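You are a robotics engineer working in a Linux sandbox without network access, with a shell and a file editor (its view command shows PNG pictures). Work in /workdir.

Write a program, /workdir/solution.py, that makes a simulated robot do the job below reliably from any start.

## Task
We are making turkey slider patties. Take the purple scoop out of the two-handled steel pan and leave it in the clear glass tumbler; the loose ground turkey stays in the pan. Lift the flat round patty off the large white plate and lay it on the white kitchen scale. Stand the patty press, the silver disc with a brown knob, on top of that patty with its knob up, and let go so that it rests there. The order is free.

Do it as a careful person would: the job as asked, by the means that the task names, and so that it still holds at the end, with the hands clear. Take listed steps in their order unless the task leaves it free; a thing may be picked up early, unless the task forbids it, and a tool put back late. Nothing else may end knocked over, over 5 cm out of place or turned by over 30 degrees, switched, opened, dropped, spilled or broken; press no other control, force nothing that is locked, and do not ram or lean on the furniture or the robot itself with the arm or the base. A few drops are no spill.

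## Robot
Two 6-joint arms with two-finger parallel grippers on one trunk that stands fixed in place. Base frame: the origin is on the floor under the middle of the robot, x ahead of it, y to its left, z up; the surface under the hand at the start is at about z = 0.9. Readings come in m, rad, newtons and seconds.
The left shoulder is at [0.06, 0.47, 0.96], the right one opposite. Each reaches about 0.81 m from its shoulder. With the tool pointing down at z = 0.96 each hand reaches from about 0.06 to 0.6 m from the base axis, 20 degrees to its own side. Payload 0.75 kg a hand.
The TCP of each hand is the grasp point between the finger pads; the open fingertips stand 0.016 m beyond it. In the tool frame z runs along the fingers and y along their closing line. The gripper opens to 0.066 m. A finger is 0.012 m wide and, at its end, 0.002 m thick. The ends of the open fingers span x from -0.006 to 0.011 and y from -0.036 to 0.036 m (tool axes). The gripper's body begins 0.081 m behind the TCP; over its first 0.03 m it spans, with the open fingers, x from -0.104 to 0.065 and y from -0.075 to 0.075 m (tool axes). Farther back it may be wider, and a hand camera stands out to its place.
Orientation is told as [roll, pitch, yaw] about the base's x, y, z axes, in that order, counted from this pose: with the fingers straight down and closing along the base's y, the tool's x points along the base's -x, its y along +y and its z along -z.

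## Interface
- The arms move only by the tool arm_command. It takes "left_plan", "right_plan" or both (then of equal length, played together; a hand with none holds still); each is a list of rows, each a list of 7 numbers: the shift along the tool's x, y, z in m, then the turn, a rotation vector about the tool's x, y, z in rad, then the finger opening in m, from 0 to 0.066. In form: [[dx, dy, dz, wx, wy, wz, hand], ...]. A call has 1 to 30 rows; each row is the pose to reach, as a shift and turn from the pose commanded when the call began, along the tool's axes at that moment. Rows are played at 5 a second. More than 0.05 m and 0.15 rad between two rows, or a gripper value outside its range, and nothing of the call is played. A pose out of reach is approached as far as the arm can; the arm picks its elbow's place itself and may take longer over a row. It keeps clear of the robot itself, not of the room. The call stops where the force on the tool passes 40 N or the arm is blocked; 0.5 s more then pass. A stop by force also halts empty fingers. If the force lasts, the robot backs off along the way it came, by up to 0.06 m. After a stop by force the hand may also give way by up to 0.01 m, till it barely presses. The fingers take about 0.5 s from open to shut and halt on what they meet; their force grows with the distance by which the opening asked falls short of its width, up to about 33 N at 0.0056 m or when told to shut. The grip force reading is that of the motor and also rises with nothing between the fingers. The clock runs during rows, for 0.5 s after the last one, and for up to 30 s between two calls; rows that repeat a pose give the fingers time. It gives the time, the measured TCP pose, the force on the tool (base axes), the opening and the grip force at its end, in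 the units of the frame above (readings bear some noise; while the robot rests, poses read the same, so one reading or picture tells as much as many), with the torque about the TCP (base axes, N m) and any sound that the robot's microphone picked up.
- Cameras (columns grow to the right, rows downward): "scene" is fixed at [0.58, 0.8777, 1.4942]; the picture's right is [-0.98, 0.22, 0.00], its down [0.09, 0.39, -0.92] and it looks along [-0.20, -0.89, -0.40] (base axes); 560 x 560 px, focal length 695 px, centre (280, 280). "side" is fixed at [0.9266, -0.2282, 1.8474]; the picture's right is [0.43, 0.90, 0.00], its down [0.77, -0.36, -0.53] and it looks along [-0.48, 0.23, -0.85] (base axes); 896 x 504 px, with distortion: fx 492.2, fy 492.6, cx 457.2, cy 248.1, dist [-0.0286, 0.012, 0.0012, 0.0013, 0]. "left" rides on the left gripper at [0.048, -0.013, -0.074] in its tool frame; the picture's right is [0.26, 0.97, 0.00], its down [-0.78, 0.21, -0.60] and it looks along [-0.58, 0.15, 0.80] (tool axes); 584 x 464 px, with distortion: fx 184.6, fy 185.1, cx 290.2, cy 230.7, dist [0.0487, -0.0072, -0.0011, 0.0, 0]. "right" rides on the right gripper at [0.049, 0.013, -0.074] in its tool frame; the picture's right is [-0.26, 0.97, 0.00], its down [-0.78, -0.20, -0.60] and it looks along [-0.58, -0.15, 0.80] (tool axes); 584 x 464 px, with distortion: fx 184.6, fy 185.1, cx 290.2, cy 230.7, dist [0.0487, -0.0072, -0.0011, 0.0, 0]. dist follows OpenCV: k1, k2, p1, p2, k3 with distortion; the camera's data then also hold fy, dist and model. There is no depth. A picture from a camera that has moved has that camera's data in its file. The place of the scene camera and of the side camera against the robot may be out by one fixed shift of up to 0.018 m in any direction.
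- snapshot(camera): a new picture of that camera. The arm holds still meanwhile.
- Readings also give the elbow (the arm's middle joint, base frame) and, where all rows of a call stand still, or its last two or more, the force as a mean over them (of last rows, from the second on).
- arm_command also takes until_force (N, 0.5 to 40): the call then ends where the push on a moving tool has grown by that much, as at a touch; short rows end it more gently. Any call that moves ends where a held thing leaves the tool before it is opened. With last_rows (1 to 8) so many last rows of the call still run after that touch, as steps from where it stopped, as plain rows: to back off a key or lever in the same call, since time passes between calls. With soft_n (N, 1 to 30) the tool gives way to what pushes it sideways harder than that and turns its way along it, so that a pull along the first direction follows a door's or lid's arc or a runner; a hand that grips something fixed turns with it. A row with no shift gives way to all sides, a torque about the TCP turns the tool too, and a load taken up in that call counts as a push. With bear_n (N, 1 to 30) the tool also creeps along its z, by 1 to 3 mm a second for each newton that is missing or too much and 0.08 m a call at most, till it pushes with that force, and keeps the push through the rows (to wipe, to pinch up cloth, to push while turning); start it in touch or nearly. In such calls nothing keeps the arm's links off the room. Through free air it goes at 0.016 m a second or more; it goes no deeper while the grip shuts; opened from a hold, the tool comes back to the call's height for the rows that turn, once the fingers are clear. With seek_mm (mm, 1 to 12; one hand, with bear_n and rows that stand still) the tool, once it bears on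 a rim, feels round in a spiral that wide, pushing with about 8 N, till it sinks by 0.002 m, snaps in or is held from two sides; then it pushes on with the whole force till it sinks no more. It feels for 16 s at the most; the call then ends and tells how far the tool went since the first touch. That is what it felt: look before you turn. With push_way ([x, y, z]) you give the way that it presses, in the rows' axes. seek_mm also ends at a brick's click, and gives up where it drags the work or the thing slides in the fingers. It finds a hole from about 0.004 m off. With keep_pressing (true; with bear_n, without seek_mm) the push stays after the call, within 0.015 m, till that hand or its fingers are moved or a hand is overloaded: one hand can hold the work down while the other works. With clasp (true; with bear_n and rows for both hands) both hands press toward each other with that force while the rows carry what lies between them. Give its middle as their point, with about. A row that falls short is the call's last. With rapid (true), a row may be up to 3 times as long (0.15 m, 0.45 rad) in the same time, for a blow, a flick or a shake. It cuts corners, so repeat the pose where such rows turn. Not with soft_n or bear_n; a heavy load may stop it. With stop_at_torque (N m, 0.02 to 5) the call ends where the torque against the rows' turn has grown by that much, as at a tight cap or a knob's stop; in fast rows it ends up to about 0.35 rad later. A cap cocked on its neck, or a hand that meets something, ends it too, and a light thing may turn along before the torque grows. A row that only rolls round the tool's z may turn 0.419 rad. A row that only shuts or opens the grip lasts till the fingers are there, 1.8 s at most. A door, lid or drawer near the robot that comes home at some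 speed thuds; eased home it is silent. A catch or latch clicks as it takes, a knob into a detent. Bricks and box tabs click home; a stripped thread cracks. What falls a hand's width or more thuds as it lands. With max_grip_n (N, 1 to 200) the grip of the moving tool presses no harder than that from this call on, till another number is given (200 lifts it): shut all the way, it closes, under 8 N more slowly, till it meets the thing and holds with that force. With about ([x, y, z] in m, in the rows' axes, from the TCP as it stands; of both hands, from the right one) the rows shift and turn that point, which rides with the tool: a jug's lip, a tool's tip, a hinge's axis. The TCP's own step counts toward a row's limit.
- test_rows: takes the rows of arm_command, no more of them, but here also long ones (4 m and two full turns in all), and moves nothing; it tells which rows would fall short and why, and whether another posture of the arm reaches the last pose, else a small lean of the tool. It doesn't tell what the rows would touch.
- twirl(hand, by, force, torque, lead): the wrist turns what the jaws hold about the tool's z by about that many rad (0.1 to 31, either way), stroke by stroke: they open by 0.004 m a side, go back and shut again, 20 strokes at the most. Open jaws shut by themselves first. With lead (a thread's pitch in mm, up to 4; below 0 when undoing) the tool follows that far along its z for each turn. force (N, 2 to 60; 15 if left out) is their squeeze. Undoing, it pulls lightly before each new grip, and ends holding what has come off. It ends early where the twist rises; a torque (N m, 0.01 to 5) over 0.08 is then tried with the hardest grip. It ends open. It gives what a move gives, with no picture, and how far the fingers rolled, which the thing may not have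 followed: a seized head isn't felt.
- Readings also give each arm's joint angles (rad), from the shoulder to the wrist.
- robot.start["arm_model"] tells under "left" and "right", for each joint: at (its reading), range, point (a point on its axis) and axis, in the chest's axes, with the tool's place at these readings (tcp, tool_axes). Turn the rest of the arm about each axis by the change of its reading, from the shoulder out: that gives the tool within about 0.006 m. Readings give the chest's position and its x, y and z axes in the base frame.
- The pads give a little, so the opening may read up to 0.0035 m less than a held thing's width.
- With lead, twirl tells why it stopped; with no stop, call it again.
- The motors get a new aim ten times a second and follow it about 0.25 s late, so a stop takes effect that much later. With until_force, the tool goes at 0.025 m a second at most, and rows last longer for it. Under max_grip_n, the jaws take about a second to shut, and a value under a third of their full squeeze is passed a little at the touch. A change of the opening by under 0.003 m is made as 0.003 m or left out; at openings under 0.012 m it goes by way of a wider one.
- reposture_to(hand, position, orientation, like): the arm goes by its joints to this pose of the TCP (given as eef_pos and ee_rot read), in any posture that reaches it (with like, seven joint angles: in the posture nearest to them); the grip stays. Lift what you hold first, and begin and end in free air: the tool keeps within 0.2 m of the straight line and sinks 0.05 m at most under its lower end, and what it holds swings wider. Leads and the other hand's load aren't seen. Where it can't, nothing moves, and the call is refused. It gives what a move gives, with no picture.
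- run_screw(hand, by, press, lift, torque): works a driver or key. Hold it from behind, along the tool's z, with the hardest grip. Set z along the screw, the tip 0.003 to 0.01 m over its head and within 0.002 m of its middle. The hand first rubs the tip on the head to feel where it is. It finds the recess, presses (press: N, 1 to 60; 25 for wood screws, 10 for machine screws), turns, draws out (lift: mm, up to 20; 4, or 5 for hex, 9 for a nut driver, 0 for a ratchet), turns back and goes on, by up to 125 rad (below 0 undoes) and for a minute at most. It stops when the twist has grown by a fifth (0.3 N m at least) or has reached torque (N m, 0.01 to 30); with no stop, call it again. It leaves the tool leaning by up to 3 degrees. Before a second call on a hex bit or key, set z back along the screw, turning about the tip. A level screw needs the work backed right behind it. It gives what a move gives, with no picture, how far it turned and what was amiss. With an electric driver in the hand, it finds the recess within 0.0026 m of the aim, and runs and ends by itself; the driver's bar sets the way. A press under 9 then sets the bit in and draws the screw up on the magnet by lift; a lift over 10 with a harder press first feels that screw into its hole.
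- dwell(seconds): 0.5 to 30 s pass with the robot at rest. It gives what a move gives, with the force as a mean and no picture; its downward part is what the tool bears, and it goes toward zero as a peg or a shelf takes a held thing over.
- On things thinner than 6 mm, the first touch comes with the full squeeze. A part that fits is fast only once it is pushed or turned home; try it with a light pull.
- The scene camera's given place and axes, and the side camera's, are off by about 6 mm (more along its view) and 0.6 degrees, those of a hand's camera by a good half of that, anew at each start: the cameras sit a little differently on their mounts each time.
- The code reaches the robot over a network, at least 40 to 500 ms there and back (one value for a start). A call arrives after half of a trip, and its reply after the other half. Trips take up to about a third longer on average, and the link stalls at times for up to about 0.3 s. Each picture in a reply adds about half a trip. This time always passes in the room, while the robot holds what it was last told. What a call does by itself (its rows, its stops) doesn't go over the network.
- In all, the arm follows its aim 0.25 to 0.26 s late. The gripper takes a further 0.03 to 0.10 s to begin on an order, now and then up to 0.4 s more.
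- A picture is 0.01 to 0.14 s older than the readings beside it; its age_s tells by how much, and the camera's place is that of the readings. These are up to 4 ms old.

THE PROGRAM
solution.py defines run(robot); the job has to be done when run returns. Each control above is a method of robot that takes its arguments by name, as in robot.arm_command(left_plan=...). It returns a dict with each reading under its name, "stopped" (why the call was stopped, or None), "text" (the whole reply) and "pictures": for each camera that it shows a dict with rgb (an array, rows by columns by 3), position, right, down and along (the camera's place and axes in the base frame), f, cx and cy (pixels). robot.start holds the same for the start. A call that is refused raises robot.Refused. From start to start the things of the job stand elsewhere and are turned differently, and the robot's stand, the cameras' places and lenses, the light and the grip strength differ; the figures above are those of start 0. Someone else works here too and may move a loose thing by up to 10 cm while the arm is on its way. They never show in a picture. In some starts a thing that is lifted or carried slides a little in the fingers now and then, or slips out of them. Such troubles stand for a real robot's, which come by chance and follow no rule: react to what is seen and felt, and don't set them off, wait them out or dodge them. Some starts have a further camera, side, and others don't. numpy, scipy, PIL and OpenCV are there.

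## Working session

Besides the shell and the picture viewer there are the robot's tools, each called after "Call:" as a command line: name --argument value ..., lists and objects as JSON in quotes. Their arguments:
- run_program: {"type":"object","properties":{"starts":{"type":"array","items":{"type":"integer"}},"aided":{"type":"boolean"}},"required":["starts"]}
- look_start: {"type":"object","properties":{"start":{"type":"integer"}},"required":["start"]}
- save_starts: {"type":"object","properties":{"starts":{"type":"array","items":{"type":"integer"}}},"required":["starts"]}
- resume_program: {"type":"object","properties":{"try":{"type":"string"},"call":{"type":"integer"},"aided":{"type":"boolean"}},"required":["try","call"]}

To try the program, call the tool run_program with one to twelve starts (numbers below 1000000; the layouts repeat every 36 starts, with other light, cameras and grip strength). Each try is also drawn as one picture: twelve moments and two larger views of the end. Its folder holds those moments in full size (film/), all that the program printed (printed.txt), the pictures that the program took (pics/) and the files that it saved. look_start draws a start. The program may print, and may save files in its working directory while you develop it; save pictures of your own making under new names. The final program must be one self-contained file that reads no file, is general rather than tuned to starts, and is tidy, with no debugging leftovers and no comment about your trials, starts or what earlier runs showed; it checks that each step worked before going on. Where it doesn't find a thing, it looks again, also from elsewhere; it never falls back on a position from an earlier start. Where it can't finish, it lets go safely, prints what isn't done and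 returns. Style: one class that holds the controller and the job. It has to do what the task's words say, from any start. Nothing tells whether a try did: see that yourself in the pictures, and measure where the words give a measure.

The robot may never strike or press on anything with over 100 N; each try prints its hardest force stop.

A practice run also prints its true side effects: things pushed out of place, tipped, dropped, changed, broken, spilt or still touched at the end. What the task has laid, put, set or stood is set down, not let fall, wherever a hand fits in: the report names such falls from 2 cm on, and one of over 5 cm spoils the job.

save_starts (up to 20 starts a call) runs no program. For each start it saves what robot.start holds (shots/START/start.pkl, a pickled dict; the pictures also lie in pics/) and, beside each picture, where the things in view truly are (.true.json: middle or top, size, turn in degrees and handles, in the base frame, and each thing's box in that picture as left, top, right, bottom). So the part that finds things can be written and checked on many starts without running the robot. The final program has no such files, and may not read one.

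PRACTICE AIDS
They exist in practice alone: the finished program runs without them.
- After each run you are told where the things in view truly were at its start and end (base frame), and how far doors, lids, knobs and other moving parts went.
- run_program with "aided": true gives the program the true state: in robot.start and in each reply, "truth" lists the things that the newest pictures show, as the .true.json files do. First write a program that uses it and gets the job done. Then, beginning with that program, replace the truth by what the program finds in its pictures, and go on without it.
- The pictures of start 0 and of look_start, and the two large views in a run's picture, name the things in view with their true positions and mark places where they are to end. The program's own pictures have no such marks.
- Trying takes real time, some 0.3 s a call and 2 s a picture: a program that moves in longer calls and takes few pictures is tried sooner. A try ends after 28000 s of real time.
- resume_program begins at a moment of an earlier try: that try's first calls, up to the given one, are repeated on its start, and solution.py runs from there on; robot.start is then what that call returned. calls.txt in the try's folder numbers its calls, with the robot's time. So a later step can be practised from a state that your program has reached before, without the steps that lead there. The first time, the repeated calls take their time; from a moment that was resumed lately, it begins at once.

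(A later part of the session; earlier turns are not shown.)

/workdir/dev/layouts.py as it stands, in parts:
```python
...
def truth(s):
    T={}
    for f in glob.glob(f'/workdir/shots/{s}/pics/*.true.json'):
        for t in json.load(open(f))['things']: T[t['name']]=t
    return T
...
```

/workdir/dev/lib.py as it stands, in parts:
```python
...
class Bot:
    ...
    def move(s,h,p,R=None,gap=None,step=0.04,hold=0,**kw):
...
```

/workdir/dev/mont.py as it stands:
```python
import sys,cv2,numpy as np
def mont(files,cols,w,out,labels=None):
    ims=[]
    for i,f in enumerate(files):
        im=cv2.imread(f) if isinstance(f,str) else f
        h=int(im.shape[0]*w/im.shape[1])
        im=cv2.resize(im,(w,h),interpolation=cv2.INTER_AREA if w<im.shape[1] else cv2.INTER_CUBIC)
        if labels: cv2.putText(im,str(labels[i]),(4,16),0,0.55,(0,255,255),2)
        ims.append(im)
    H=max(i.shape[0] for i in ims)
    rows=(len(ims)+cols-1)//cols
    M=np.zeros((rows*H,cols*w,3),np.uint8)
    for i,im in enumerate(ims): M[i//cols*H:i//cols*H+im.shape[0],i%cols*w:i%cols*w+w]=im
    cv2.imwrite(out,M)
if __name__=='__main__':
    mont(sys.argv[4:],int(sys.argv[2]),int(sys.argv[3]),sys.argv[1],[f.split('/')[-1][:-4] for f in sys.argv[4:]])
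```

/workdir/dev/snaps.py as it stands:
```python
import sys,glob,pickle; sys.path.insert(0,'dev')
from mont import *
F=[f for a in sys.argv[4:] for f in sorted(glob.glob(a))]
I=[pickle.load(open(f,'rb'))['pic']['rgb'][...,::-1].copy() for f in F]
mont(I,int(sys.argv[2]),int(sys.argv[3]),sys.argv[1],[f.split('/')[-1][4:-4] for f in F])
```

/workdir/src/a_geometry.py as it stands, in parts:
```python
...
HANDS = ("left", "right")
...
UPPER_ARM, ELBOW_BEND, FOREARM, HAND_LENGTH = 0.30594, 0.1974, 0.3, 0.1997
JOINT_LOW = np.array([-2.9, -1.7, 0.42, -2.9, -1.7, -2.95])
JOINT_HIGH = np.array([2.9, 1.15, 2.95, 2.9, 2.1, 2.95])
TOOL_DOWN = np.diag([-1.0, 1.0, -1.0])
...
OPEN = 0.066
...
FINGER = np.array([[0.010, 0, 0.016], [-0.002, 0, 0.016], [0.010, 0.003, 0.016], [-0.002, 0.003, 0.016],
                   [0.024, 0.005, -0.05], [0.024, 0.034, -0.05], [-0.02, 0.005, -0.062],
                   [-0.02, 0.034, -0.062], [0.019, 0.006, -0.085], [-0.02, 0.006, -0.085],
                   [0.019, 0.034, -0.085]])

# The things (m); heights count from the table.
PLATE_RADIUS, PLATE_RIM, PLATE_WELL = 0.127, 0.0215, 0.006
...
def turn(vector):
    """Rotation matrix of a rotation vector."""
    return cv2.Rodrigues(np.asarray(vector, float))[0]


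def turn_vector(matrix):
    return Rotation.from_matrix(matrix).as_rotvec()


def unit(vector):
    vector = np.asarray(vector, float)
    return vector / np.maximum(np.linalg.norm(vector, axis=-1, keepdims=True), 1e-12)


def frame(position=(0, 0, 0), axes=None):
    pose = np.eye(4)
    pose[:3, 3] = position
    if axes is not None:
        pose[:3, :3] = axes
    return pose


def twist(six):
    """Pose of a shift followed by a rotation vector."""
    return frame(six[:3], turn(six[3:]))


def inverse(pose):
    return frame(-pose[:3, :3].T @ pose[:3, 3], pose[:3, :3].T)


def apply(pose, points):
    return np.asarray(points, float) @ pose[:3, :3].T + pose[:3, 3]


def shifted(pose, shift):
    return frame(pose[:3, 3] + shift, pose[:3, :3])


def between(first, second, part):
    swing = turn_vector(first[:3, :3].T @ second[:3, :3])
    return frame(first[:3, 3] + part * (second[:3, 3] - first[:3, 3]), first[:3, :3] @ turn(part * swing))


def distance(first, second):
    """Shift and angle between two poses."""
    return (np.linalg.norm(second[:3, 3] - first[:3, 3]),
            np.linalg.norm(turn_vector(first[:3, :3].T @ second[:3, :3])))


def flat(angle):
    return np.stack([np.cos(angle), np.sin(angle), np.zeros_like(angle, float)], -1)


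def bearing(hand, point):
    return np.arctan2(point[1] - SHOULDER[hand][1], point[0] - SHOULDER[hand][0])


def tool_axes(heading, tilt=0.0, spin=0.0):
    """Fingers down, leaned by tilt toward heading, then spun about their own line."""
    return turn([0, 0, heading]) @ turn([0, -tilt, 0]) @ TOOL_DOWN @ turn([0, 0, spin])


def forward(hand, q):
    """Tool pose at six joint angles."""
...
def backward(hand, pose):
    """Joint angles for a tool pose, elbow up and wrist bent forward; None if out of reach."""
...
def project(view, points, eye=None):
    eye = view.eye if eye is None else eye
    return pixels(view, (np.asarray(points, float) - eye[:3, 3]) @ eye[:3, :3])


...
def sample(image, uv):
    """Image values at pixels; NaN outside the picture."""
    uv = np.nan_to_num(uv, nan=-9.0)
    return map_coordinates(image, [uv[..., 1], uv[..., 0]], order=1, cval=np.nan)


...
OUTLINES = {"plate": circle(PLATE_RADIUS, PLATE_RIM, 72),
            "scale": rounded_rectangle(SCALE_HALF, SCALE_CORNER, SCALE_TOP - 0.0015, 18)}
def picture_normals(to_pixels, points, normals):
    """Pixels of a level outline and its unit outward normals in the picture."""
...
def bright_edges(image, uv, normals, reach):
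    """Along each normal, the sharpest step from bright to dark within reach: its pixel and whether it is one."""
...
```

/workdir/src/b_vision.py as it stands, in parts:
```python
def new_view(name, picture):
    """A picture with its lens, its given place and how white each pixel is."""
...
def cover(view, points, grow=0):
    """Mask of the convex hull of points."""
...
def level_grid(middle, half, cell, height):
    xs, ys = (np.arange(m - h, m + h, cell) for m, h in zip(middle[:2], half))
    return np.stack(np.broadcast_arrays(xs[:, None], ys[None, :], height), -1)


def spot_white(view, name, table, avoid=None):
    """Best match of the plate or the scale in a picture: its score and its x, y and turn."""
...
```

```bash
cd /workdir; cat >> src/b_vision.py <<'E'


def trace_white(view, points, normals, reach):
    """Follow a white outline in a picture: which points were found, where, across what, and their share."""
    shift = np.zeros(6)
    for width in np.maximum(reach * np.array([1, 0.6, 0.3, 0.15, 0.1]), 2.5):
        uv, across = picture_normals(lambda p: project(view, p, view.eye @ twist(shift)), points, normals)
        seen = np.flatnonzero(np.isfinite(sample(view.white, uv)))
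        if len(seen) < 20:
            return None
        edges, found = bright_edges(view.white, uv[seen], across[seen], width)
        index, edges, across = seen[found], edges[found], across[seen][found]

        def misses(six):
            off = np.nan_to_num(((project(view, points[index], view.eye @ twist(six)) - edges) * across).sum(1))
            return np.r_[off, six[:3] / (0.0005 * reach), six[3:] / (0.001 * reach)]

        fit = least_squares(misses, shift, loss="cauchy", f_scale=max(width / 6, 0.5), x_scale=0.01, max_nfev=12)
        shift = fit.x
    good = np.abs(fit.fun[:-6]) < 1.0
    return SimpleNamespace(index=index[good], edges=edges[good], across=across[good], share=good.sum() / len(seen))
E
cat > src/c_arms.py <<'E'


class Trouble(Exception):
    """A step did not come off."""


class Job:
    """The controller of both arms, what it knows of the table, and the job."""

    def __init__(self, robot):
        self.robot = robot
        self.reading, self.joints = {}, {}
        self.note(robot.start)
        self.aim = dict(self.joints)
        self.opening = {hand: OPEN for hand in HANDS}
        self.trail = {hand: TRAIL.copy() for hand in HANDS}
        self.mount = {hand: inverse(self.reading[hand]) @ new_view(hand, robot.start["pictures"][hand]).given
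                      for hand in HANDS}
        self.fixed = [name for name in FIXED if name in robot.start["pictures"]]
        self.state, self.spread = FIRST_STATE.copy(), np.diag(FIRST_SPREAD ** 2)
        self.things = {}

    # Moving.

    def note(self, reply):
        self.reply = reply
        for hand in HANDS:
            axes = Rotation.from_euler("xyz", reply[hand + "_ee_rot"]).as_matrix() @ TOOL_DOWN
            self.reading[hand] = frame(reply[hand + "_eef_pos"], axes)
            read = np.array(reply[hand + "_joint angles"])[[0, 1, 3, 4, 5, 6]]
            finer = backward(hand, self.reading[hand])
            self.joints[hand] = finer if finer is not None and np.abs(finer - read).max() < 0.01 else read

    def offsets(self, hand):
        return self.state[SLOTS[hand]][:6]

    def posture(self, hand):
        return self.joints[hand] + self.offsets(hand)

    def pose(self, hand):
        return forward(hand, self.posture(hand))

    def gap(self, hand):
        return self.reply[hand + "_finger_gap"]

    def solve(self, hand, pose):
        """Joint angles for a pose, if it lies well within the arm's range."""
        q = backward(hand, pose)
        if q is None:
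            return None
        read = q - self.offsets(hand)
        return q if (read > JOINT_LOW).all() and (read < JOINT_HIGH).all() else None

    def reset_aim(self, hand):
        """Make the robot's commanded pose known again by setting it outright."""
        q = np.clip(self.joints[hand] - self.trail[hand].mean(0), JOINT_LOW, JOINT_HIGH)
        pose = forward(hand, q)
        self.note(self.robot.reposture_to(
            hand=hand, position=pose[:3, 3].tolist(), like=np.insert(q, 2, 0.0).tolist(),
            orientation=Rotation.from_matrix(pose[:3, :3] @ TOOL_DOWN).as_euler("xyz").tolist()))
        self.aim[hand] = q

    def play(self, hand, aims, **options):
        """Send joint aims as rows, thirty to a call."""
        steps = []
        for before, aim in zip([self.aim[hand], *aims], aims):
            shift, angle = distance(forward(hand, before), forward(hand, aim))
            count = int(max(shift / 0.045, angle / 0.14)) + 1
            steps += [before + (aim - before) * (i + 1) / count for i in range(count)]
        for first in range(0, len(steps), 30):
            origin = inverse(forward(hand, self.aim[hand]))
            moves = [origin @ forward(hand, aim) for aim in steps[first:first + 30]]
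            rows = [[*move[:3, 3].tolist(), *turn_vector(move[:3, :3]).tolist(), self.opening[hand]] for move in moves]
            self.note(self.robot.arm_command(**{hand + "_plan": rows}, **options))
            self.aim[hand] = steps[first:first + 30][-1]
            if self.reply["stopped"]:
                self.aim[hand] = self.joints[hand] - self.trail[hand].mean(0)
                raise Trouble(f"the {hand} arm stopped: {self.reply['stopped']}")

    def follow(self, hand, postures, free=True):
        """Go through postures, leading each joint by as much as it trails; a free move updates that lead."""
        at, aim, aims = self.joints[hand], self.aim[hand], []
        way = np.zeros(6)
        for q in postures:
            wanted = q - self.offsets(hand)
            moving = np.abs(wanted - at) > 0.0008
            way = np.where(moving, np.sign(wanted - at), way)
            aim = np.where(moving, wanted - np.where(way > 0, *self.trail[hand]), aim)
            at = np.where(moving, wanted, at)
            aims.append(aim)
        self.play(hand, aims + [aim])
        if free:
            seen = np.clip(self.joints[hand] - aim, TRAIL - TRAIL_SLACK, TRAIL + TRAIL_SLACK)
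            self.trail[hand] += 0.7 * np.array([way > 0, way < 0]) * (seen - self.trail[hand])

    def line(self, hand, start, goal, step=0.02):
        """Postures along a straight line of the tool; None if a part of it is out of reach."""
        shift, angle = distance(start, goal)
        count = int(max(shift / step, angle / (5 * step))) + 1
        postures = [self.solve(hand, between(start, goal, (i + 1) / count)) for i in range(count)]
        return None if any(q is None for q in postures) else postures

    def glide(self, hand, goal, step=0.02, free=True):
        postures = self.line(hand, self.pose(hand), goal, step)
        if postures is None:
            raise Trouble(f"a straight move is out of the {hand} arm's reach")
        self.follow(hand, postures, free)

    def settle(self, hand, goal, tolerance=0.0015, step=0.01):
        for _ in range(5):
            shift, angle = distance(self.pose(hand), goal)
            if shift < tolerance and angle < 10 * tolerance:
                return
            self.glide(hand, goal, step)

    def swing(self, hand, first, second, step=0.03):
        """Postures along a straight line of the joints."""
        shift = distance(forward(hand, first), forward(hand, second))[0]
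        count = int(max(shift / step, np.abs(second - first).max() / (3.5 * step))) + 1
        return [first + (second - first) * (i + 1) / count for i in range(count)]

    def grip(self, hand, opening, force=200):
        self.opening[hand] = opening
        self.play(hand, [self.aim[hand]] * 3, max_grip_n=force)
E
cat > src/d_calibration.py <<'E'

    # Looking. Every picture that shows the plate or the scale refines where the arms and cameras truly are.

    @property
    def table(self):
        return self.state[SLOTS["table"]][0]

    def landmark(self, name, state=None):
        state = self.state if state is None else state
        x, y, angle = state[SLOTS[name]]
        return frame([x, y, state[SLOTS["table"]][0]], turn([0, 0, angle]))

    def camera(self, view, state):
        errors = state[SLOTS[view.name]]
        if view.name in FIXED:
            return view.given @ twist(errors)
        return forward(view.name, view.q + errors[:6] + state[SLOTS["play"]]) @ view.on_tool @ twist(errors[6:])

    def forget(self, name, guess):
        slot = SLOTS[name]
        self.spread[slot, :] = self.spread[:, slot] = 0
        self.state[slot], self.spread[slot, slot] = guess, np.diag(FIRST_SPREAD[slot] ** 2)

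    def look(self, name):
        view = new_view(name, self.robot.snapshot(camera=name)["pictures"][name])
        return self.take_in(view)

    def take_in(self, view):
        self.forget("play", 0.0)
        if view.name in HANDS:
            view.q = self.joints[view.name]
            view.on_tool = inverse(forward(view.name, view.q)) @ view.given
        view.eye = self.camera(view, self.state)
        if view.name in HANDS:
            tool = view.eye @ inverse(self.mount[view.name] @ twist(self.state[SLOTS[view.name]][6:]))
            for side in (-1, 1):
                view.hidden |= cover(view, apply(tool, (FINGER + [0, self.gap(view.name) / 2, 0]) * [1, side, 1]), 8)
        view.white[view.hidden] = np.nan
        view.found = [name for name in sorted(OUTLINES, key=self.doubt) if self.register(view, name)]
        return view

    def doubt(self, name):
        return np.sqrt(np.trace(self.spread[SLOTS[name], SLOTS[name]][:2, :2]))

    def slopes(self, function, state):
        value = function(state)
        return value, np.stack([function(state + step) - value for step in 1e-6 * np.eye(len(state))], -1) * 1e6

    def register(self, view, name):
        """Refine the calibration by one landmark's outline; take the landmark up anew if it has moved."""
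        points, normals = OUTLINES[name]
        for fresh in (False, True) if name in self.things else (True,):
            kept = self.state.copy(), self.spread.copy()
            if fresh:
                other = [self.landmark(n)[:2, 3] for n in OUTLINES if n != name and n in self.things]
                score, guess = spot_white(view, name, self.table, *other)
                if score < 0.62:
                    return False
                self.forget(name, guess)
            pose = self.landmark(name)
            middle, slope = self.slopes(lambda s: project(view, self.landmark(name, s)[:3, 3], self.camera(view, s)), self.state)
            if not np.isfinite(middle).all():
                return False
            reach = np.clip(3 * np.sqrt(np.trace(slope @ self.spread @ slope.T)), 5, 16 if fresh else 30)
            trace = trace_white(view, apply(pose, points), normals @ pose[:3, :3].T, reach)
            if trace is None and not fresh:
                return False
            if trace is not None and trace.share > (0.65 if fresh else 0.5) and self.update(view, name, trace):
                self.things[name] = True
                return True
            self.state, self.spread = kept
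        return False

    def update(self, view, name, trace):
        """One step of an iterated Kalman filter; refused if the outline is too far from where it was expected."""
        points = OUTLINES[name][0][trace.index]

        def misses(state):
            uv = project(view, apply(self.landmark(name, state), points), self.camera(view, state))
            return ((uv - trace.edges) * trace.across).sum(1) + state[SLOTS["bloom"]][0]

        state = self.state
        for _ in range(3):
            miss, slope = self.slopes(misses, state)
            weight = np.linalg.inv(slope @ self.spread @ slope.T + np.eye(len(miss)) * EDGE_NOISE ** 2)
            surprise = slope @ (state - self.state) - miss
            gain = self.spread @ slope.T @ weight
            state = self.state + gain @ surprise
        self.debug = (surprise @ weight @ surprise, len(miss), np.std(misses(state)))
        if not surprise @ weight @ surprise < 30 + 0.3 * len(miss):
            return False
        self.state, self.spread = state, self.spread - gain @ slope @ self.spread
        self.spread = (self.spread + self.spread.T) / 2
        view.eye = self.camera(view, state)
        return True
E
python3 - <<'E'
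s=open('/workdir/src/a_geometry.py').read()
s=s.replace("JOINT_LOW = np.array([-2.9, -1.7, 0.42, -2.9, -1.7, -2.95])","JOINT_LOW = np.array([-2.9, -1.7, 0.48, -2.9, 0.25, -2.95])")
s=s.replace('''# The things (m)''','''# How far each joint rests from its aim after moving up and after moving down, and how much that may vary.
TRAIL = np.array([[-0.0035, 0.003, 0.0, -0.004, -0.005, -0.004], [0.0035, 0.038, 0.016, 0.004, 0.005, 0.004]])
TRAIL_SLACK = np.array([0.006, 0.04, 0.03, 0.012, 0.02, 0.008])

# The calibration: its parts, each with a first guess and that guess's spread.
FIXED = ("scene", "side")
ARM_ERRORS = [0.02, 0.012, 0.012, 0.05, 0.035, 0.035] + [0.003] * 3 + [0.005] * 3
CAMERA_ERRORS = [0.014] * 3 + [0.012] * 3
PARTS = {"left": (0.0, ARM_ERRORS), "right": (0.0, ARM_ERRORS), "scene": (0.0, CAMERA_ERRORS),
         "side": (0.0, CAMERA_ERRORS), "table": (0.9, [0.004]), "bloom": (0.0, [0.3]),
         "plate": (0.0, [0.06, 0.06, 0.001]), "scale": (0.0, [0.06, 0.06, 0.3]),
         "play": (0.0, [0.002, 0.002, 0.002, 0.004, 0.004, 0.004])}
FIRST_STATE = np.concatenate([np.full(len(spread), guess) for guess, spread in PARTS.values()])
FIRST_SPREAD = np.concatenate([spread for _, spread in PARTS.values()])
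SLOTS = {name: slice(end - len(PARTS[name][1]), end)
         for name, end in zip(PARTS, np.cumsum([len(spread) for _, spread in PARTS.values()]))}
EDGE_NOISE = 0.9

# The things (m)''')
open('/workdir/src/a_geometry.py','w').write(s)
E
cat > build.sh <<'E'
#!/bin/bash
cd /workdir; cat src/[a-z]_*.py > dev/built.py
E
chmod +x build.sh; ./build.sh
cat > dev/replay.py <<'E'
# offline replay of recorded snapshots through the calibration
import sys,glob,pickle,time; sys.path.insert(0,'/workdir/dev')
from built import *
np.set_printoptions(precision=2,suppress=True,linewidth=220)
def offline(run):
    s=int(run.rstrip('/').split('start')[1])
    st=pickle.load(open(run+'/start.pkl','rb')) if glob.glob(run+'/start.pkl') else pickle.load(open(f'/workdir/shots/{s}/start.pkl','rb'))
    return Job(SimpleNamespace(start=st))
def feed(j,r):
    j.note(r['read']); return j.take_in(new_view(r['cam'],r['pic']))
if __name__=='__main__':
  for run in sys.argv[1:]:
    j=offline(run); F=sorted(glob.glob(run+'/snap*.pkl')); F=F[2:5]+F[:2]+F[5:]
    for f in F:
        r=pickle.load(open(f,'rb')); t=time.time(); j.debug=None; v=feed(j,r)
        print(f.split('/')[-1][4:-4].ljust(20),v.found,np.array(j.debug or 0),'play',np.degrees(j.state[SLOTS['play']]),f'{time.time()-t:.2f}')
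    for h in HANDS: x=j.state[SLOTS[h]]; print(h,np.degrees(x[:6]),x[6:9]*1e3,np.degrees(x[9:]))
    for h in FIXED: x=j.state[SLOTS[h]]; print(h,x[:3]*1e3,np.degrees(x[3:]))
    print(j.state[36:]*1e3, r['truth']['turkey patty']['centre'])
E
python3 dev/replay.py runs/006_start6
```

```text
002_right_cal        ['plate'] [ 3.6 57.   0.1] play [ 0.    0.    0.   -0.02 -0.02 -0.  ] 0.18
003_right_cal        ['plate', 'scale'] [ 2.29 72.    0.14] play [-0.    0.03  0.02 -0.01 -0.   -0.04] 0.20
004_right_cal        ['plate', 'scale'] [ 2.89 68.    0.17] play [-0.    0.03  0.02 -0.04 -0.02 -0.05] 0.09
000_scene_s          ['plate', 'scale'] [ 4.91 72.    0.17] play [0. 0. 0. 0. 0. 0.] 0.08
001_side_s           ['plate', 'scale'] [ 2.17 72.    0.14] play [0. 0. 0. 0. 0. 0.] 0.09
005_right_cal        ['plate', 'scale'] [ 2.74 61.    0.16] play [-0.02  0.01 -0.    0.05 -0.13  0.02] 0.09
006_right_cal        ['plate', 'scale'] [ 2.86 58.    0.18] play [ 0.03  0.01  0.01 -0.01  0.08 -0.09] 0.08
007_right_cal        ['plate', 'scale'] [ 2.53 56.    0.19] play [ 0.   -0.01 -0.01 -0.01  0.02  0.01] 0.08
008_right_cal        ['scale'] [ 6.07 60.    0.21] play [ 0.07  0.07  0.01 -0.04  0.06 -0.03] 0.05
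009_right_cal        ['plate', 'scale'] [ 2.81 72.    0.17] play [ 0.    0.03  0.    0.05 -0.07 -0.  ] 0.09
010_right_cal        ['scale'] [ 2.72 61.    0.17] play [-0.01 -0.02 -0.03 -0.05 -0.13 -0.01] 0.05
011_right_cal        ['plate', 'scale'] [ 2.83 65.    0.19] play [-0.03  0.01  0.01  0.09 -0.01 -0.02] 0.09
012_right_cal        ['plate', 'scale'] [ 2.34 62.    0.17] play [ 0.02 -0.02 -0.01 -0.01  0.08 -0.  ] 0.09
013_right_cal        ['plate', 'scale'] [ 3.92 61.    0.22] play [ 0.01  0.01  0.   -0.03  0.04 -0.03] 0.09
014_right_cal        ['plate', 'scale'] [ 2.5  61.    0.18] play [-0.   -0.   -0.01 -0.02 -0.06 -0.02] 0.09
015_right_f          ['plate'] [ 1.36 50.    0.09] play [-0.04  0.04  0.04 -0.07  0.04  0.01] 0.06
016_right_gap66      ['plate'] [ 0.83 50.    0.09] play [-0.02  0.04  0.03 -0.02  0.02  0.  ] 0.05
017_right_gap44      ['plate'] [ 0.79 46.    0.1 ] play [-0.02  0.04  0.02 -0.   -0.03 -0.01] 0.05
018_right_gap22      ['plate'] [ 0.6  42.    0.09] play [-0.01  0.03  0.02 -0.   -0.02 -0.  ] 0.05
019_right_gap0       ['plate'] [ 0.45 38.    0.09] play [-0.01  0.02  0.01  0.   -0.   -0.  ] 0.05
020_right_scoop      ['plate', 'scale'] [ 4.   47.    0.23] play [ 0.03  0.04  0.02 -0.1  -0.01 -0.02] 0.09
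021_right_scoop      ['plate'] [ 0.24 21.    0.06] play [-0.01 -0.01  0.   -0.05  0.03 -0.04] 0.05
022_right_scoop      [] 0 play [0. 0. 0. 0. 0. 0.] 0.02
023_left_cal         ['plate', 'scale'] [ 4.34 52.    0.2 ] play [ 0.    0.01 -0.   -0.01  0.   -0.02] 0.10
024_left_cal         ['plate', 'scale'] [ 3.56 64.    0.18] play [ 0.01 -0.04 -0.02  0.1   0.04  0.05] 0.09
025_left_cal         ['plate', 'scale'] [ 2.31 59.    0.15] play [-0.04  0.04  0.01  0.03 -0.04 -0.01] 0.09
026_left_cal         ['plate', 'scale'] [ 3.92 67.    0.2 ] play [ 0.01 -0.03  0.    0.03  0.09  0.05] 0.09
027_left_cal         ['plate', 'scale'] [ 3.47 58.    0.2 ] play [ 0.   -0.03 -0.02  0.02  0.01  0.01] 0.09
028_left_cal         ['plate', 'scale'] [ 2.31 63.    0.17] play [ 0.    0.02  0.03  0.04  0.06 -0.01] 0.09
029_left_cal         ['plate', 'scale'] [ 1.67 60.    0.14] play [-0.01  0.01  0.01 -0.06  0.   -0.01] 0.09
030_left_cal         ['plate', 'scale'] [ 1.39 59.    0.12] play [-0.   -0.03 -0.02  0.03  0.03 -0.05] 0.09
031_left_cal         ['plate', 'scale'] [ 2.25 65.    0.16] play [ 0.   -0.02  0.01  0.01  0.03  0.01] 0.09
032_left_cal         ['plate', 'scale'] [ 1.92 62.    0.15] play [-0.   -0.01  0.01 -0.02 -0.07 -0.02] 0.09
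033_left_scoop       ['plate', 'scale'] [ 1.89 40.    0.16] play [-0.02  0.04 -0.01 -0.08 -0.12 -0.02] 0.09
034_left_scoop       ['scale', 'plate'] [ 1.8  33.    0.17] play [-0.01  0.    0.   -0.06 -0.02 -0.  ] 0.09
left [ 0.25  0.4  -0.45 -1.43  0.23 -1.87] [ 0.01  0.91 -1.43] [ 0.14 -0.14 -0.06]
right [ 1.79  0.24 -0.28 -3.88 -1.47 -2.57] [-1.85 -1.96  3.23] [-0.05  0.21  0.11]
scene [ 3.92 -3.    4.95] [-0.24 -0.21  0.35]
side [-0.32  7.66  1.5 ] [-0.16 -0.65 -0.19]
[ 898.43   94.11  454.26 -279.67    0.02  372.96  -29.18    3.89   -0.14    0.06    0.06   -1.11   -0.37   -0.06] [0.45, -0.28, 0.915]
```

```bash
cd /workdir; sed -i 's/^EDGE_NOISE = 0.9/EDGE_NOISE = 0.7/' src/a_geometry.py
cat >> src/b_vision.py <<'E'


def patty_outline(view, guess, reach=0.06):
    """Outline of the meat-coloured patch nearest to a point, on that point's level; None if there is none."""
    cell = 0.0005 if reach < 0.1 else 0.002
    grid = level_grid(guess, (reach, reach), cell, guess[2])
    meat = sample(np.where(view.hidden, np.nan, view.rgb[..., 0] - view.rgb[..., 2]), project(view, grid))
    if np.isfinite(meat).mean() < 0.2:
        return None
    around = np.nanpercentile(meat, 30)
    peak = np.percentile(np.nan_to_num(cv2.blur(np.nan_to_num(meat), (int(0.03 / cell),) * 2)), 99.9)
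    if peak - around < 0.12:
        return None
    disc = cv2.getStructuringElement(cv2.MORPH_ELLIPSE, (int(0.006 / cell) | 1,) * 2)
    mask = cv2.morphologyEx((np.nan_to_num(meat) > (peak + around) / 2).astype(np.uint8), cv2.MORPH_OPEN, disc)
    outlines = [grid[c[:, 0, 1], c[:, 0, 0]] for c in cv2.findContours(mask, cv2.RETR_EXTERNAL, cv2.CHAIN_APPROX_NONE)[0]
                if 0.0018 < cv2.contourArea(c) * cell ** 2 < 0.006]
    return min(outlines, key=lambda outline: np.linalg.norm(outline.mean(0) - guess), default=None)
E
cat > dev/devjob.py <<'E'
import sys,pickle,time; sys.path.insert(0,'/workdir/dev')
from built import *
import built
np.set_printoptions(precision=4,suppress=True,linewidth=220)
class Dev(Job):
    def __init__(s,robot,quiet=True):
        if quiet: sys.stdout=open('log.txt','w',buffering=1)
        pickle.dump(robot.start,open('start.pkl','wb')); s.truth={}; s.n=0; s.tag=''
        super().__init__(robot)
    def note(s,r):
        super().note(r); s.tr(r)
    def tr(s,r):
        for t in r.get('truth',[]): s.truth[t['name']]=t
    def look(s,name,tag=None):
        r=s.robot.snapshot(camera=name); s.tr(r); d=r['pictures'][name]; s.debug=None
        v=s.take_in(new_view(name,d)); tag=tag or s.tag
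        pickle.dump(dict(cam=name,pic=d,tag=tag,read={k:x for k,x in s.reply.items() if k not in('pictures','text','truth')},truth=dict(s.truth),eye=v.eye,hidden=np.packbits(v.hidden),state=s.state.copy(),things=dict(s.things)),open(f'snap{s.n:03d}_{name}_{tag}.pkl','wb'))
        print(f'  look {s.n} {name} {tag} {v.found} {np.round(s.debug or 0,2)} play {np.round(np.degrees(s.state[SLOTS["play"]]),2)}'); s.n+=1
        return v
    def show(s,h,tag,goal=None):
        p=s.pose(h); e='' if goal is None else f'err {np.round((p[:3,3]-goal[:3,3])*1e3,1)} {np.round(np.degrees(turn_vector(p[:3,:3]@goal[:3,:3].T)),1)}'
        print(f"{tag:9s} t={s.reply['time_s']} {p[:3,3]} {e} lag {np.round((s.joints[h]-s.aim[h])*1e3).astype(int)} gap {s.gap(h)} gf {s.reply[h+'_grip_force']} F {s.reply[h+'_force']} q {np.round(s.joints[h],2)}")
    def jump(s,h,goal):
        q=s.solve(h,goal); assert q is not None,(goal,backward(h,goal)); s.follow(h,s.swing(h,s.posture(h),q))
    def viewpose(s,h,target,away,dh,tilt,spin):
        axes=tool_axes(bearing(h,target)+dh,tilt,spin)
        return frame(target-away*axes@unit([-0.1,0,1])-axes@s.mount[h][:3,3],axes)
    def survey(s,h,target,away=0.33):
        for dh,tilt,spin in [(0,0.3,0),(0.9,0.55,0.6),(-0.9,0.55,-0.6),(0,0.1,1.5),(0,0.75,0),(0,0.3,-1.5),(0,0.5,2.7)]:
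            for more in (0,0.15,0.3,0.45):
                g=s.viewpose(h,target,away,dh,tilt+more,spin)
                if s.solve(h,g) is not None and g[2,3]>1.08:
                    s.jump(h,g); s.show(h,'cal',g); s.look(h,'cal'); break
E
cat > solution.py <<'E'
import sys; sys.path.insert(0,'/workdir/dev')
from devjob import *
def run(robot):
    j=Dev(robot); h='right'
    for a in HANDS: j.reset_aim(a)
    j.jump(h,frame([0.27,-0.3,1.24],tool_axes(0.1,0.3))); j.look(h,'first')
    mid=(j.landmark('plate')[:3,3]+j.landmark('scale')[:3,3])/2
    j.survey(h,mid)
    for c in j.fixed: j.look(c,'s')
    p=j.landmark('plate')[:3,3]+[0,0,0.014]
    j.jump(h,frame(p+[0.03,0,0.11],tool_axes(bearing(h,p),0))); v=j.look(h,'patty')
    def measure(v):
        o=patty_outline(v,p); A=np.radians(np.arange(-90,90,3)); d=flat(A); pr=o@d.T; w=pr.max(0)-pr.min(0)
        print('widths',np.round(w*1e3,1)); return o,A,w
    o,A,w=measure(v); b=bearing(h,p)
    k=np.argmin(w+0.001*np.abs(np.sin(A-b-np.pi/2))); u=flat(A[k]); print('dir',np.degrees(A[k]),w[k])
    head=A[k]-np.pi/2; head=(head-b+np.pi/2)%np.pi-np.pi/2+b; ax=tool_axes(head,0)
    def centre(o):
        l=o@ax; c=(l.max(0)+l.min(0))/2; return ax@c
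    c=centre(o); print('centre',c,j.truth['turkey patty'])
    g=frame(c*[1,1,0]+[0,0,j.table+0.024+0.016+0.04],ax); j.jump(h,g); j.settle(h,g); j.show(h,'above',g); v=j.look(h,'above')
    o,A,w=measure(v); c=centre(o); print('centre',c)
    g=frame(c*[1,1,0]+[0,0,j.table+0.024+0.016+0.006],ax); j.glide(h,g,0.006); j.show(h,'hover',g); j.settle(h,g,0.0008,0.004); j.show(h,'hover',g); v=j.look(h,'hover')
    for z in (0.02,0.014,0.007):
        g=frame(c*[1,1,0]+[0,0,j.table+z+0.016],ax); j.glide(h,g,0.003,False); j.show(h,'down',g); v=j.look(h,'down')
    j.look('scene','down'); print(j.truth['turkey patty'])
    j.grip(h,0.0,5); j.show(h,'shut'); j.look(h,'shut')
    g=shifted(g,[0,0,0.07]); j.glide(h,g,0.008); j.show(h,'up',g); j.look(h,'up'); j.look('scene','up'); print(j.truth['turkey patty'])
    t=apply(j.landmark('scale'),[0,0.018,0.018]); ax=tool_axes(head+bearing(h,t)-b,0)
    g=frame(t+[0,0,0.06],ax); j.jump(h,g); j.settle(h,g); j.show(h,'over',g); j.look(h,'over')
    g=frame(t+[0,0,0.018],ax); j.glide(h,g,0.005,False); j.show(h,'set',g); j.look(h,'set')
    j.grip(h,OPEN,5); j.show(h,'open'); j.look(h,'open')
    g=shifted(g,[0,0,0.09]); j.glide(h,g,0.006); j.look(h,'off'); j.look('scene','off'); print(j.truth['turkey patty'])
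E
./build.sh
```

```text
(no output)
```

Call:
run_program --starts '[0]' --aided true

```text
start 0: the program crashed; ended at 82 s after 46 calls; force stops 0; side effects: none; picture: runs/007_start0/film.png
truly, at the start (base frame, m): purple portion scoop middle [0.654, -0.123, 0.984], turned 45.0 degrees; tumbler middle [0.469, 0.105, 0.946], turned -35.0 degrees; turkey patty middle [0.45, -0.38, 0.915]; kitchen scale pan top [0.37, -0.112, 0.918], turned 0.0 degrees; patty press middle [0.305, 0.119, 0.937], turned -180.0 degrees; kitchen scale middle [0.37, -0.13, 0.909], turned 0.0 degrees; kitchen scale tare button middle [0.425, -0.216, 0.919], slid to -0.0 (shut 0.0, open 0.002); white patty plate middle [0.45, -0.38, 0.912], turned -90.0 degrees
truly, at the end (base frame, m): purple portion scoop middle [0.654, -0.123, 0.984], turned 45.0 degrees; tumbler middle [0.469, 0.105, 0.946], turned -35.0 degrees; turkey patty middle [0.42, -0.413, 0.922]; kitchen scale pan top [0.37, -0.112, 0.918], turned 0.0 degrees; patty press middle [0.305, 0.119, 0.937], turned -180.0 degrees; white patty plate middle [0.45, -0.38, 0.912], turned -90.0 degrees; kitchen scale tare button middle [0.425, -0.216, 0.919], slid to -0.0 (shut 0.0, open 0.002); kitchen scale middle [0.37, -0.13, 0.909], turned 0.0 degrees; ground turkey lump middle [0.669, -0.04, 0.934]; ground turkey lump middle [0.741, -0.098, 0.942]; ground turkey lump middle [0.714, -0.069, 0.941]; ground turkey lump middle [0.762, -0.075, 0.941]; ground turkey scrap middle [0.665, 0.006, 0.935]; ground turkey lump middle [0.736, -0.044, 0.94]; steel mixing pan middle [0.751, -0.05, 0.969], turned -90.0 degrees
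truly, parts that move: kitchen scale tare button slides from 0 (shut) to 2 (open) mm: -0 at the start, -0 to -0 on the way, -0 at the end
Traceback (most recent call last):
  File "solution.py", line 30, in run
    g=frame(t+[0,0,0.06],ax); j.jump(h,g); j.settle(h,g); j.show(h,'over',g); j.look(h,'over')
                              ~~~~~~^^^^^
  File "/workdir/dev/devjob.py", line 24, in jump
    q=s.solve(h,goal); assert q is not None,(goal,backward(h,goal)); s.follow(h,s.swing(h,s.posture(h),q))
                                                                     ~~~~~~~~^^^^^^^^^^^^^^^^^^^^^^^^^^^^^
  File "/workdir/dev/built.py", line 400, in follow
    self.play(hand, aims + [aim])
    ~~~~~~~~~^^^^^^^^^^^^^^^^^^^^
  File "/workdir/dev/built.py", line 387, in play
    raise Trouble(f"the {hand} arm stopped: {self.reply['stopped']}")
built.Trouble: the right arm stopped: stopped in row 1 (right hand): the held thing left the tool; the commanded pose is now the measured one
```

```bash
cd /workdir; cut -c1-260 runs/007_start0/log.txt; python3 dev/snaps.py pics/a.png 4 480 'runs/007_start0/snap01[0-9]*' 'runs/007_start0/snap02*'
```

```text
  look 0 right first ['plate', 'scale'] [ 5.15 61.    0.19] play [ 0.    0.01  0.01 -0.02 -0.01 -0.01]
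cal       t=7.7 [ 0.3685 -0.2999  1.1487] err [ 1.7 -1.7 -1. ] [ 0.1 -0.1  0.1] lag [-3  3 -7  1  6 -5] gap 0.066 gf 0.1 F [-1.0, 1.7, 6.9] q [ 0.49 -0.19  1.51  0.08  1.53 -0.04]
  look 1 right cal ['plate', 'scale'] [ 8.84 59.    0.22] play [0.01 0.02 0.01 0.02 0.13 0.08]
cal       t=11.4 [ 0.4119 -0.386   1.1207] err [-3.3 -1.5 -1.1] [-0.5  0.2 -0.2] lag [  0  -7   4 -10  -5   3] gap 0.066 gf 0.1 F [0.2, 2.9, 5.5] q [-0.07 -0.06  1.53  0.62  1.61 -0.88]
  look 2 right cal ['plate', 'scale'] [27.02 61.    0.28] play [-0.04 -0.11 -0.13 -0.01  0.02  0.14]
cal       t=16.5 [ 0.3023 -0.2182  1.1314] err [0.4 0.2 1.3] [ 0.3 -0.1  0.2] lag [-5 31 -1  7  4 -7] gap 0.066 gf 0.1 F [7.5, 13.2, 6.9] q [ 1.09 -0.12  1.57 -0.46  1.6   0.74]
  look 3 right cal ['plate', 'scale'] [ 6.72 53.    0.18] play [-0.    0.08  0.08  0.    0.13 -0.01]
cal       t=21.2 [ 0.3873 -0.2897  1.152 ] err [ 0.9  1.8 -1.3] [0.3 0.4 0.2] lag [-1  3 12  1 -4 -8] gap 0.066 gf 0.0 F [-13.6, -5.5, -12.4] q [0.48 0.03 1.22 0.1  1.78 1.38]
  look 4 right cal ['plate', 'scale'] [ 3.39 33.    0.18] play [-0.04 -0.01  0.    0.03 -0.01  0.06]
cal       t=26.2 [ 0.2789 -0.3523  1.1017] err [-1.  -0.8  1.9] [ 0.3 -0.9 -0.1] lag [ 0 18  6 -3 -4  3] gap 0.066 gf 0.1 F [10.4, 1.1, 8.7] q [ 0.43 -0.86  2.28  0.18  0.94 -0.21]
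  look 5 right cal ['plate', 'scale'] [24.65 71.    0.3 ] play [ 0.02  0.07 -0.05 -0.08 -0.04 -0.04]
cal       t=30.7 [ 0.3487 -0.2738  1.1476] err [-0.2 -0.5 -1.5] [-0.3 -0.2 -0.1] lag [-1 -2 21 -1 -9  6] gap 0.066 gf 0.0 F [-9.2, -7.3, -11.4] q [ 0.6  -0.21  1.54  0.06  1.5  -1.5 ]
  look 6 right cal ['plate', 'scale'] [ 8.89 64.    0.23] play [ 0.02  0.02  0.01 -0.1   0.08  0.04]
cal       t=41.6 [ 0.2867 -0.3257  1.1171] err [ 0.5 -0.6  2.8] [ 0.1  0.2 -0.4] lag [-5 26 -9  0 10 -4] gap 0.066 gf 0.1 F [10.2, 3.5, 8.6] q [ 0.57 -0.62  2.01  0.07  1.24  2.68]
  look 7 right cal ['plate', 'scale'] [ 8.15 53.    0.24] play [-0.01  0.    0.02 -0.06 -0.06 -0.01]
  look 8 scene s ['plate', 'scale'] [ 6.68 71.    0.19] play [0. 0. 0. 0. 0. 0.]
  look 9 side s ['plate', 'scale'] [ 3.14 72.    0.12] play [0. 0. 0. 0. 0. 0.]
  look 10 right patty ['plate'] [ 1.32 36.    0.09] play [-0.03 -0.03 -0.04 -0.09 -0.1  -0.01]
widths [69.  68.9 68.7 68.2 68.5 69.  69.4 69.5 69.6 69.5 69.4 69.  68.5 68.1 67.7 67.2 66.9 67.3 67.7 67.9 68.1 68.2 68.2 68.3 68.3 68.5 68.9 69.6 70.1 70.4 70.5 70.7 70.9 71.  71.  71.  70.9 70.7 70.4 70.  69.7 69.8 70.1
 70.5 70.9 71.1 71.3 71.4 71.2 71.  71.  70.7 70.3 70.  70.2 70.4 70.4 70.3 70.1 69.6]
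dir -42.0 0.06689804746442574
centre [ 0.4515 -0.3884  0.9138] {'name': 'turkey patty', 'centre': [0.45, -0.38, 0.915], 'corners': [[0.482, -0.37, 0.909], [0.442, -0.346, 0.916], [0.416, -0.384, 0.916], [0.459, -0.41, 0.909]], 'top_z': 0.924}
above     t=56.0 [ 0.4524 -0.388   0.9809] err [0.8 0.4 0.8] [0. 0. 0.] lag [-2 -1 12  0  0 -6] gap 0.066 gf 0.1 F [-15.0, -1.5, -4.0] q [ 0.19  0.15  1.63  0.09  1.34 -0.69]
  look 11 right above ['plate'] [ 2.11 34.    0.12] play [-0.06  0.01 -0.02 -0.13 -0.13 -0.  ]
widths [69.  68.7 68.3 67.6 67.5 67.7 68.  68.3 68.6 68.6 68.5 68.2 67.7 67.  66.7 66.1 66.6 67.2 67.6 67.9 68.  68.4 68.7 68.9 69.  69.1 69.5 70.3 70.9 71.3 71.5 72.  72.2 72.3 72.1 72.  72.  71.8 71.5 71.  70.5 70.1 69.9
 70.2 70.7 71.1 71.5 71.7 71.7 71.5 71.3 71.  70.5 69.8 69.  69.1 69.4 69.5 69.5 69.4]
centre [ 0.4514 -0.3888  0.9138]
hover     t=59.1 [ 0.45   -0.3888  0.9441] err [-1.4  0.  -2.2] [0.  0.2 0.1] lag [-3 -2  3  1  2 -7] gap 0.066 gf 0.0 F [2.4, 0.7, 6.4] q [ 0.19  0.18  1.73  0.09  1.22 -0.69]
hover     t=64.6 [ 0.4517 -0.389   0.9464] err [ 0.3 -0.2  0.1] [-0.1 -0.1  0.1] lag [ 3 39 -2 -4  0  1] gap 0.066 gf 0.0 F [17.3, 3.5, -0.8] q [ 0.19  0.18  1.72  0.09  1.23 -0.69]
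  look 12 right hover ['plate'] [ 1.57 24.    0.11] play [-0.05  0.01 -0.01 -0.14 -0.09 -0.  ]
down      t=67.2 [ 0.4516 -0.3891  0.9342] err [ 0.1 -0.4 -2.1] [-0.1  0.5 -0. ] lag [ 2  7 -7 -3  7 -4] gap 0.066 gf 0.0 F [2.5, 1.4, 6.7] q [ 0.19  0.2   1.73  0.09  1.2  -0.69]
  look 13 right down [] 0 play [0. 0. 0. 0. 0. 0.]
down      t=69.4 [ 0.4515 -0.3892  0.9289] err [ 0.  -0.5 -1.4] [ 0.1 -0.  -0.3] lag [ 1 40  1 -1 -4 -2] gap 0.066 gf 0.0 F [17.6, 3.4, 0.2] q [ 0.19  0.2   1.75  0.09  1.17 -0.69]
  look 14 right down [] 0 play [0. 0. 0. 0. 0. 0.]
down      t=71.6 [ 0.4508 -0.3886  0.9222] err [-0.7  0.2 -1.1] [ 0.   0.3 -0.1] lag [-3  0 -2  1  3  2] gap 0.066 gf 0.0 F [2.7, -0.8, 7.2] q [ 0.19  0.21  1.76  0.09  1.16 -0.69]
  look 15 right down [] 0 play [0. 0. 0. 0. 0. 0.]
  look 16 scene down ['plate', 'scale'] [ 6.1 71.   0.2] play [0. 0. 0. 0. 0. 0.]
{'name': 'turkey patty', 'centre': [0.45, -0.38, 0.915], 'corners': [[0.484, -0.377, 0.912], [0.442, -0.346, 0.916], [0.416, -0.384, 0.916], [0.459, -0.41, 0.909]], 'top_z': 0.924}
shut      t=74.9 [ 0.4509 -0.3884  0.9219]  lag [-2  0  0 -1  1  2] gap 0.0554 gf 4.0 F [-3.4, -1.4, 6.6] q [ 0.19  0.21  1.76  0.09  1.16 -0.69]
  look 17 right shut [] 0 play [0. 0. 0. 0. 0. 0.]
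up        t=78.6 [ 0.4511 -0.3893  0.9937] err [-0.4 -0.5  0.4] [ 0.  -0.2  0.1] lag [ 1 36 15  0 -3 -2] gap 0.0265 gf 1.7 F [0.3, 0.0, -9.0] q [ 0.19  0.14  1.61  0.09  1.37 -0.69]
  look 18 right up ['plate'] [ 1.34 30.    0.12] play [-0.04 -0.01 -0.02 -0.08 -0.06 -0.  ]
  look 19 scene up ['plate', 'scale'] [ 5.47 71.    0.19] play [0. 0. 0. 0. 0. 0.]
{'name': 'turkey patty', 'centre': [0.442, -0.399, 0.936], 'corners': [[0.457, -0.372, 0.939], [0.435, -0.368, 0.925], [0.421, -0.427, 0.943], [0.45, -0.425, 0.935]], 'top_z': 0.966}
```

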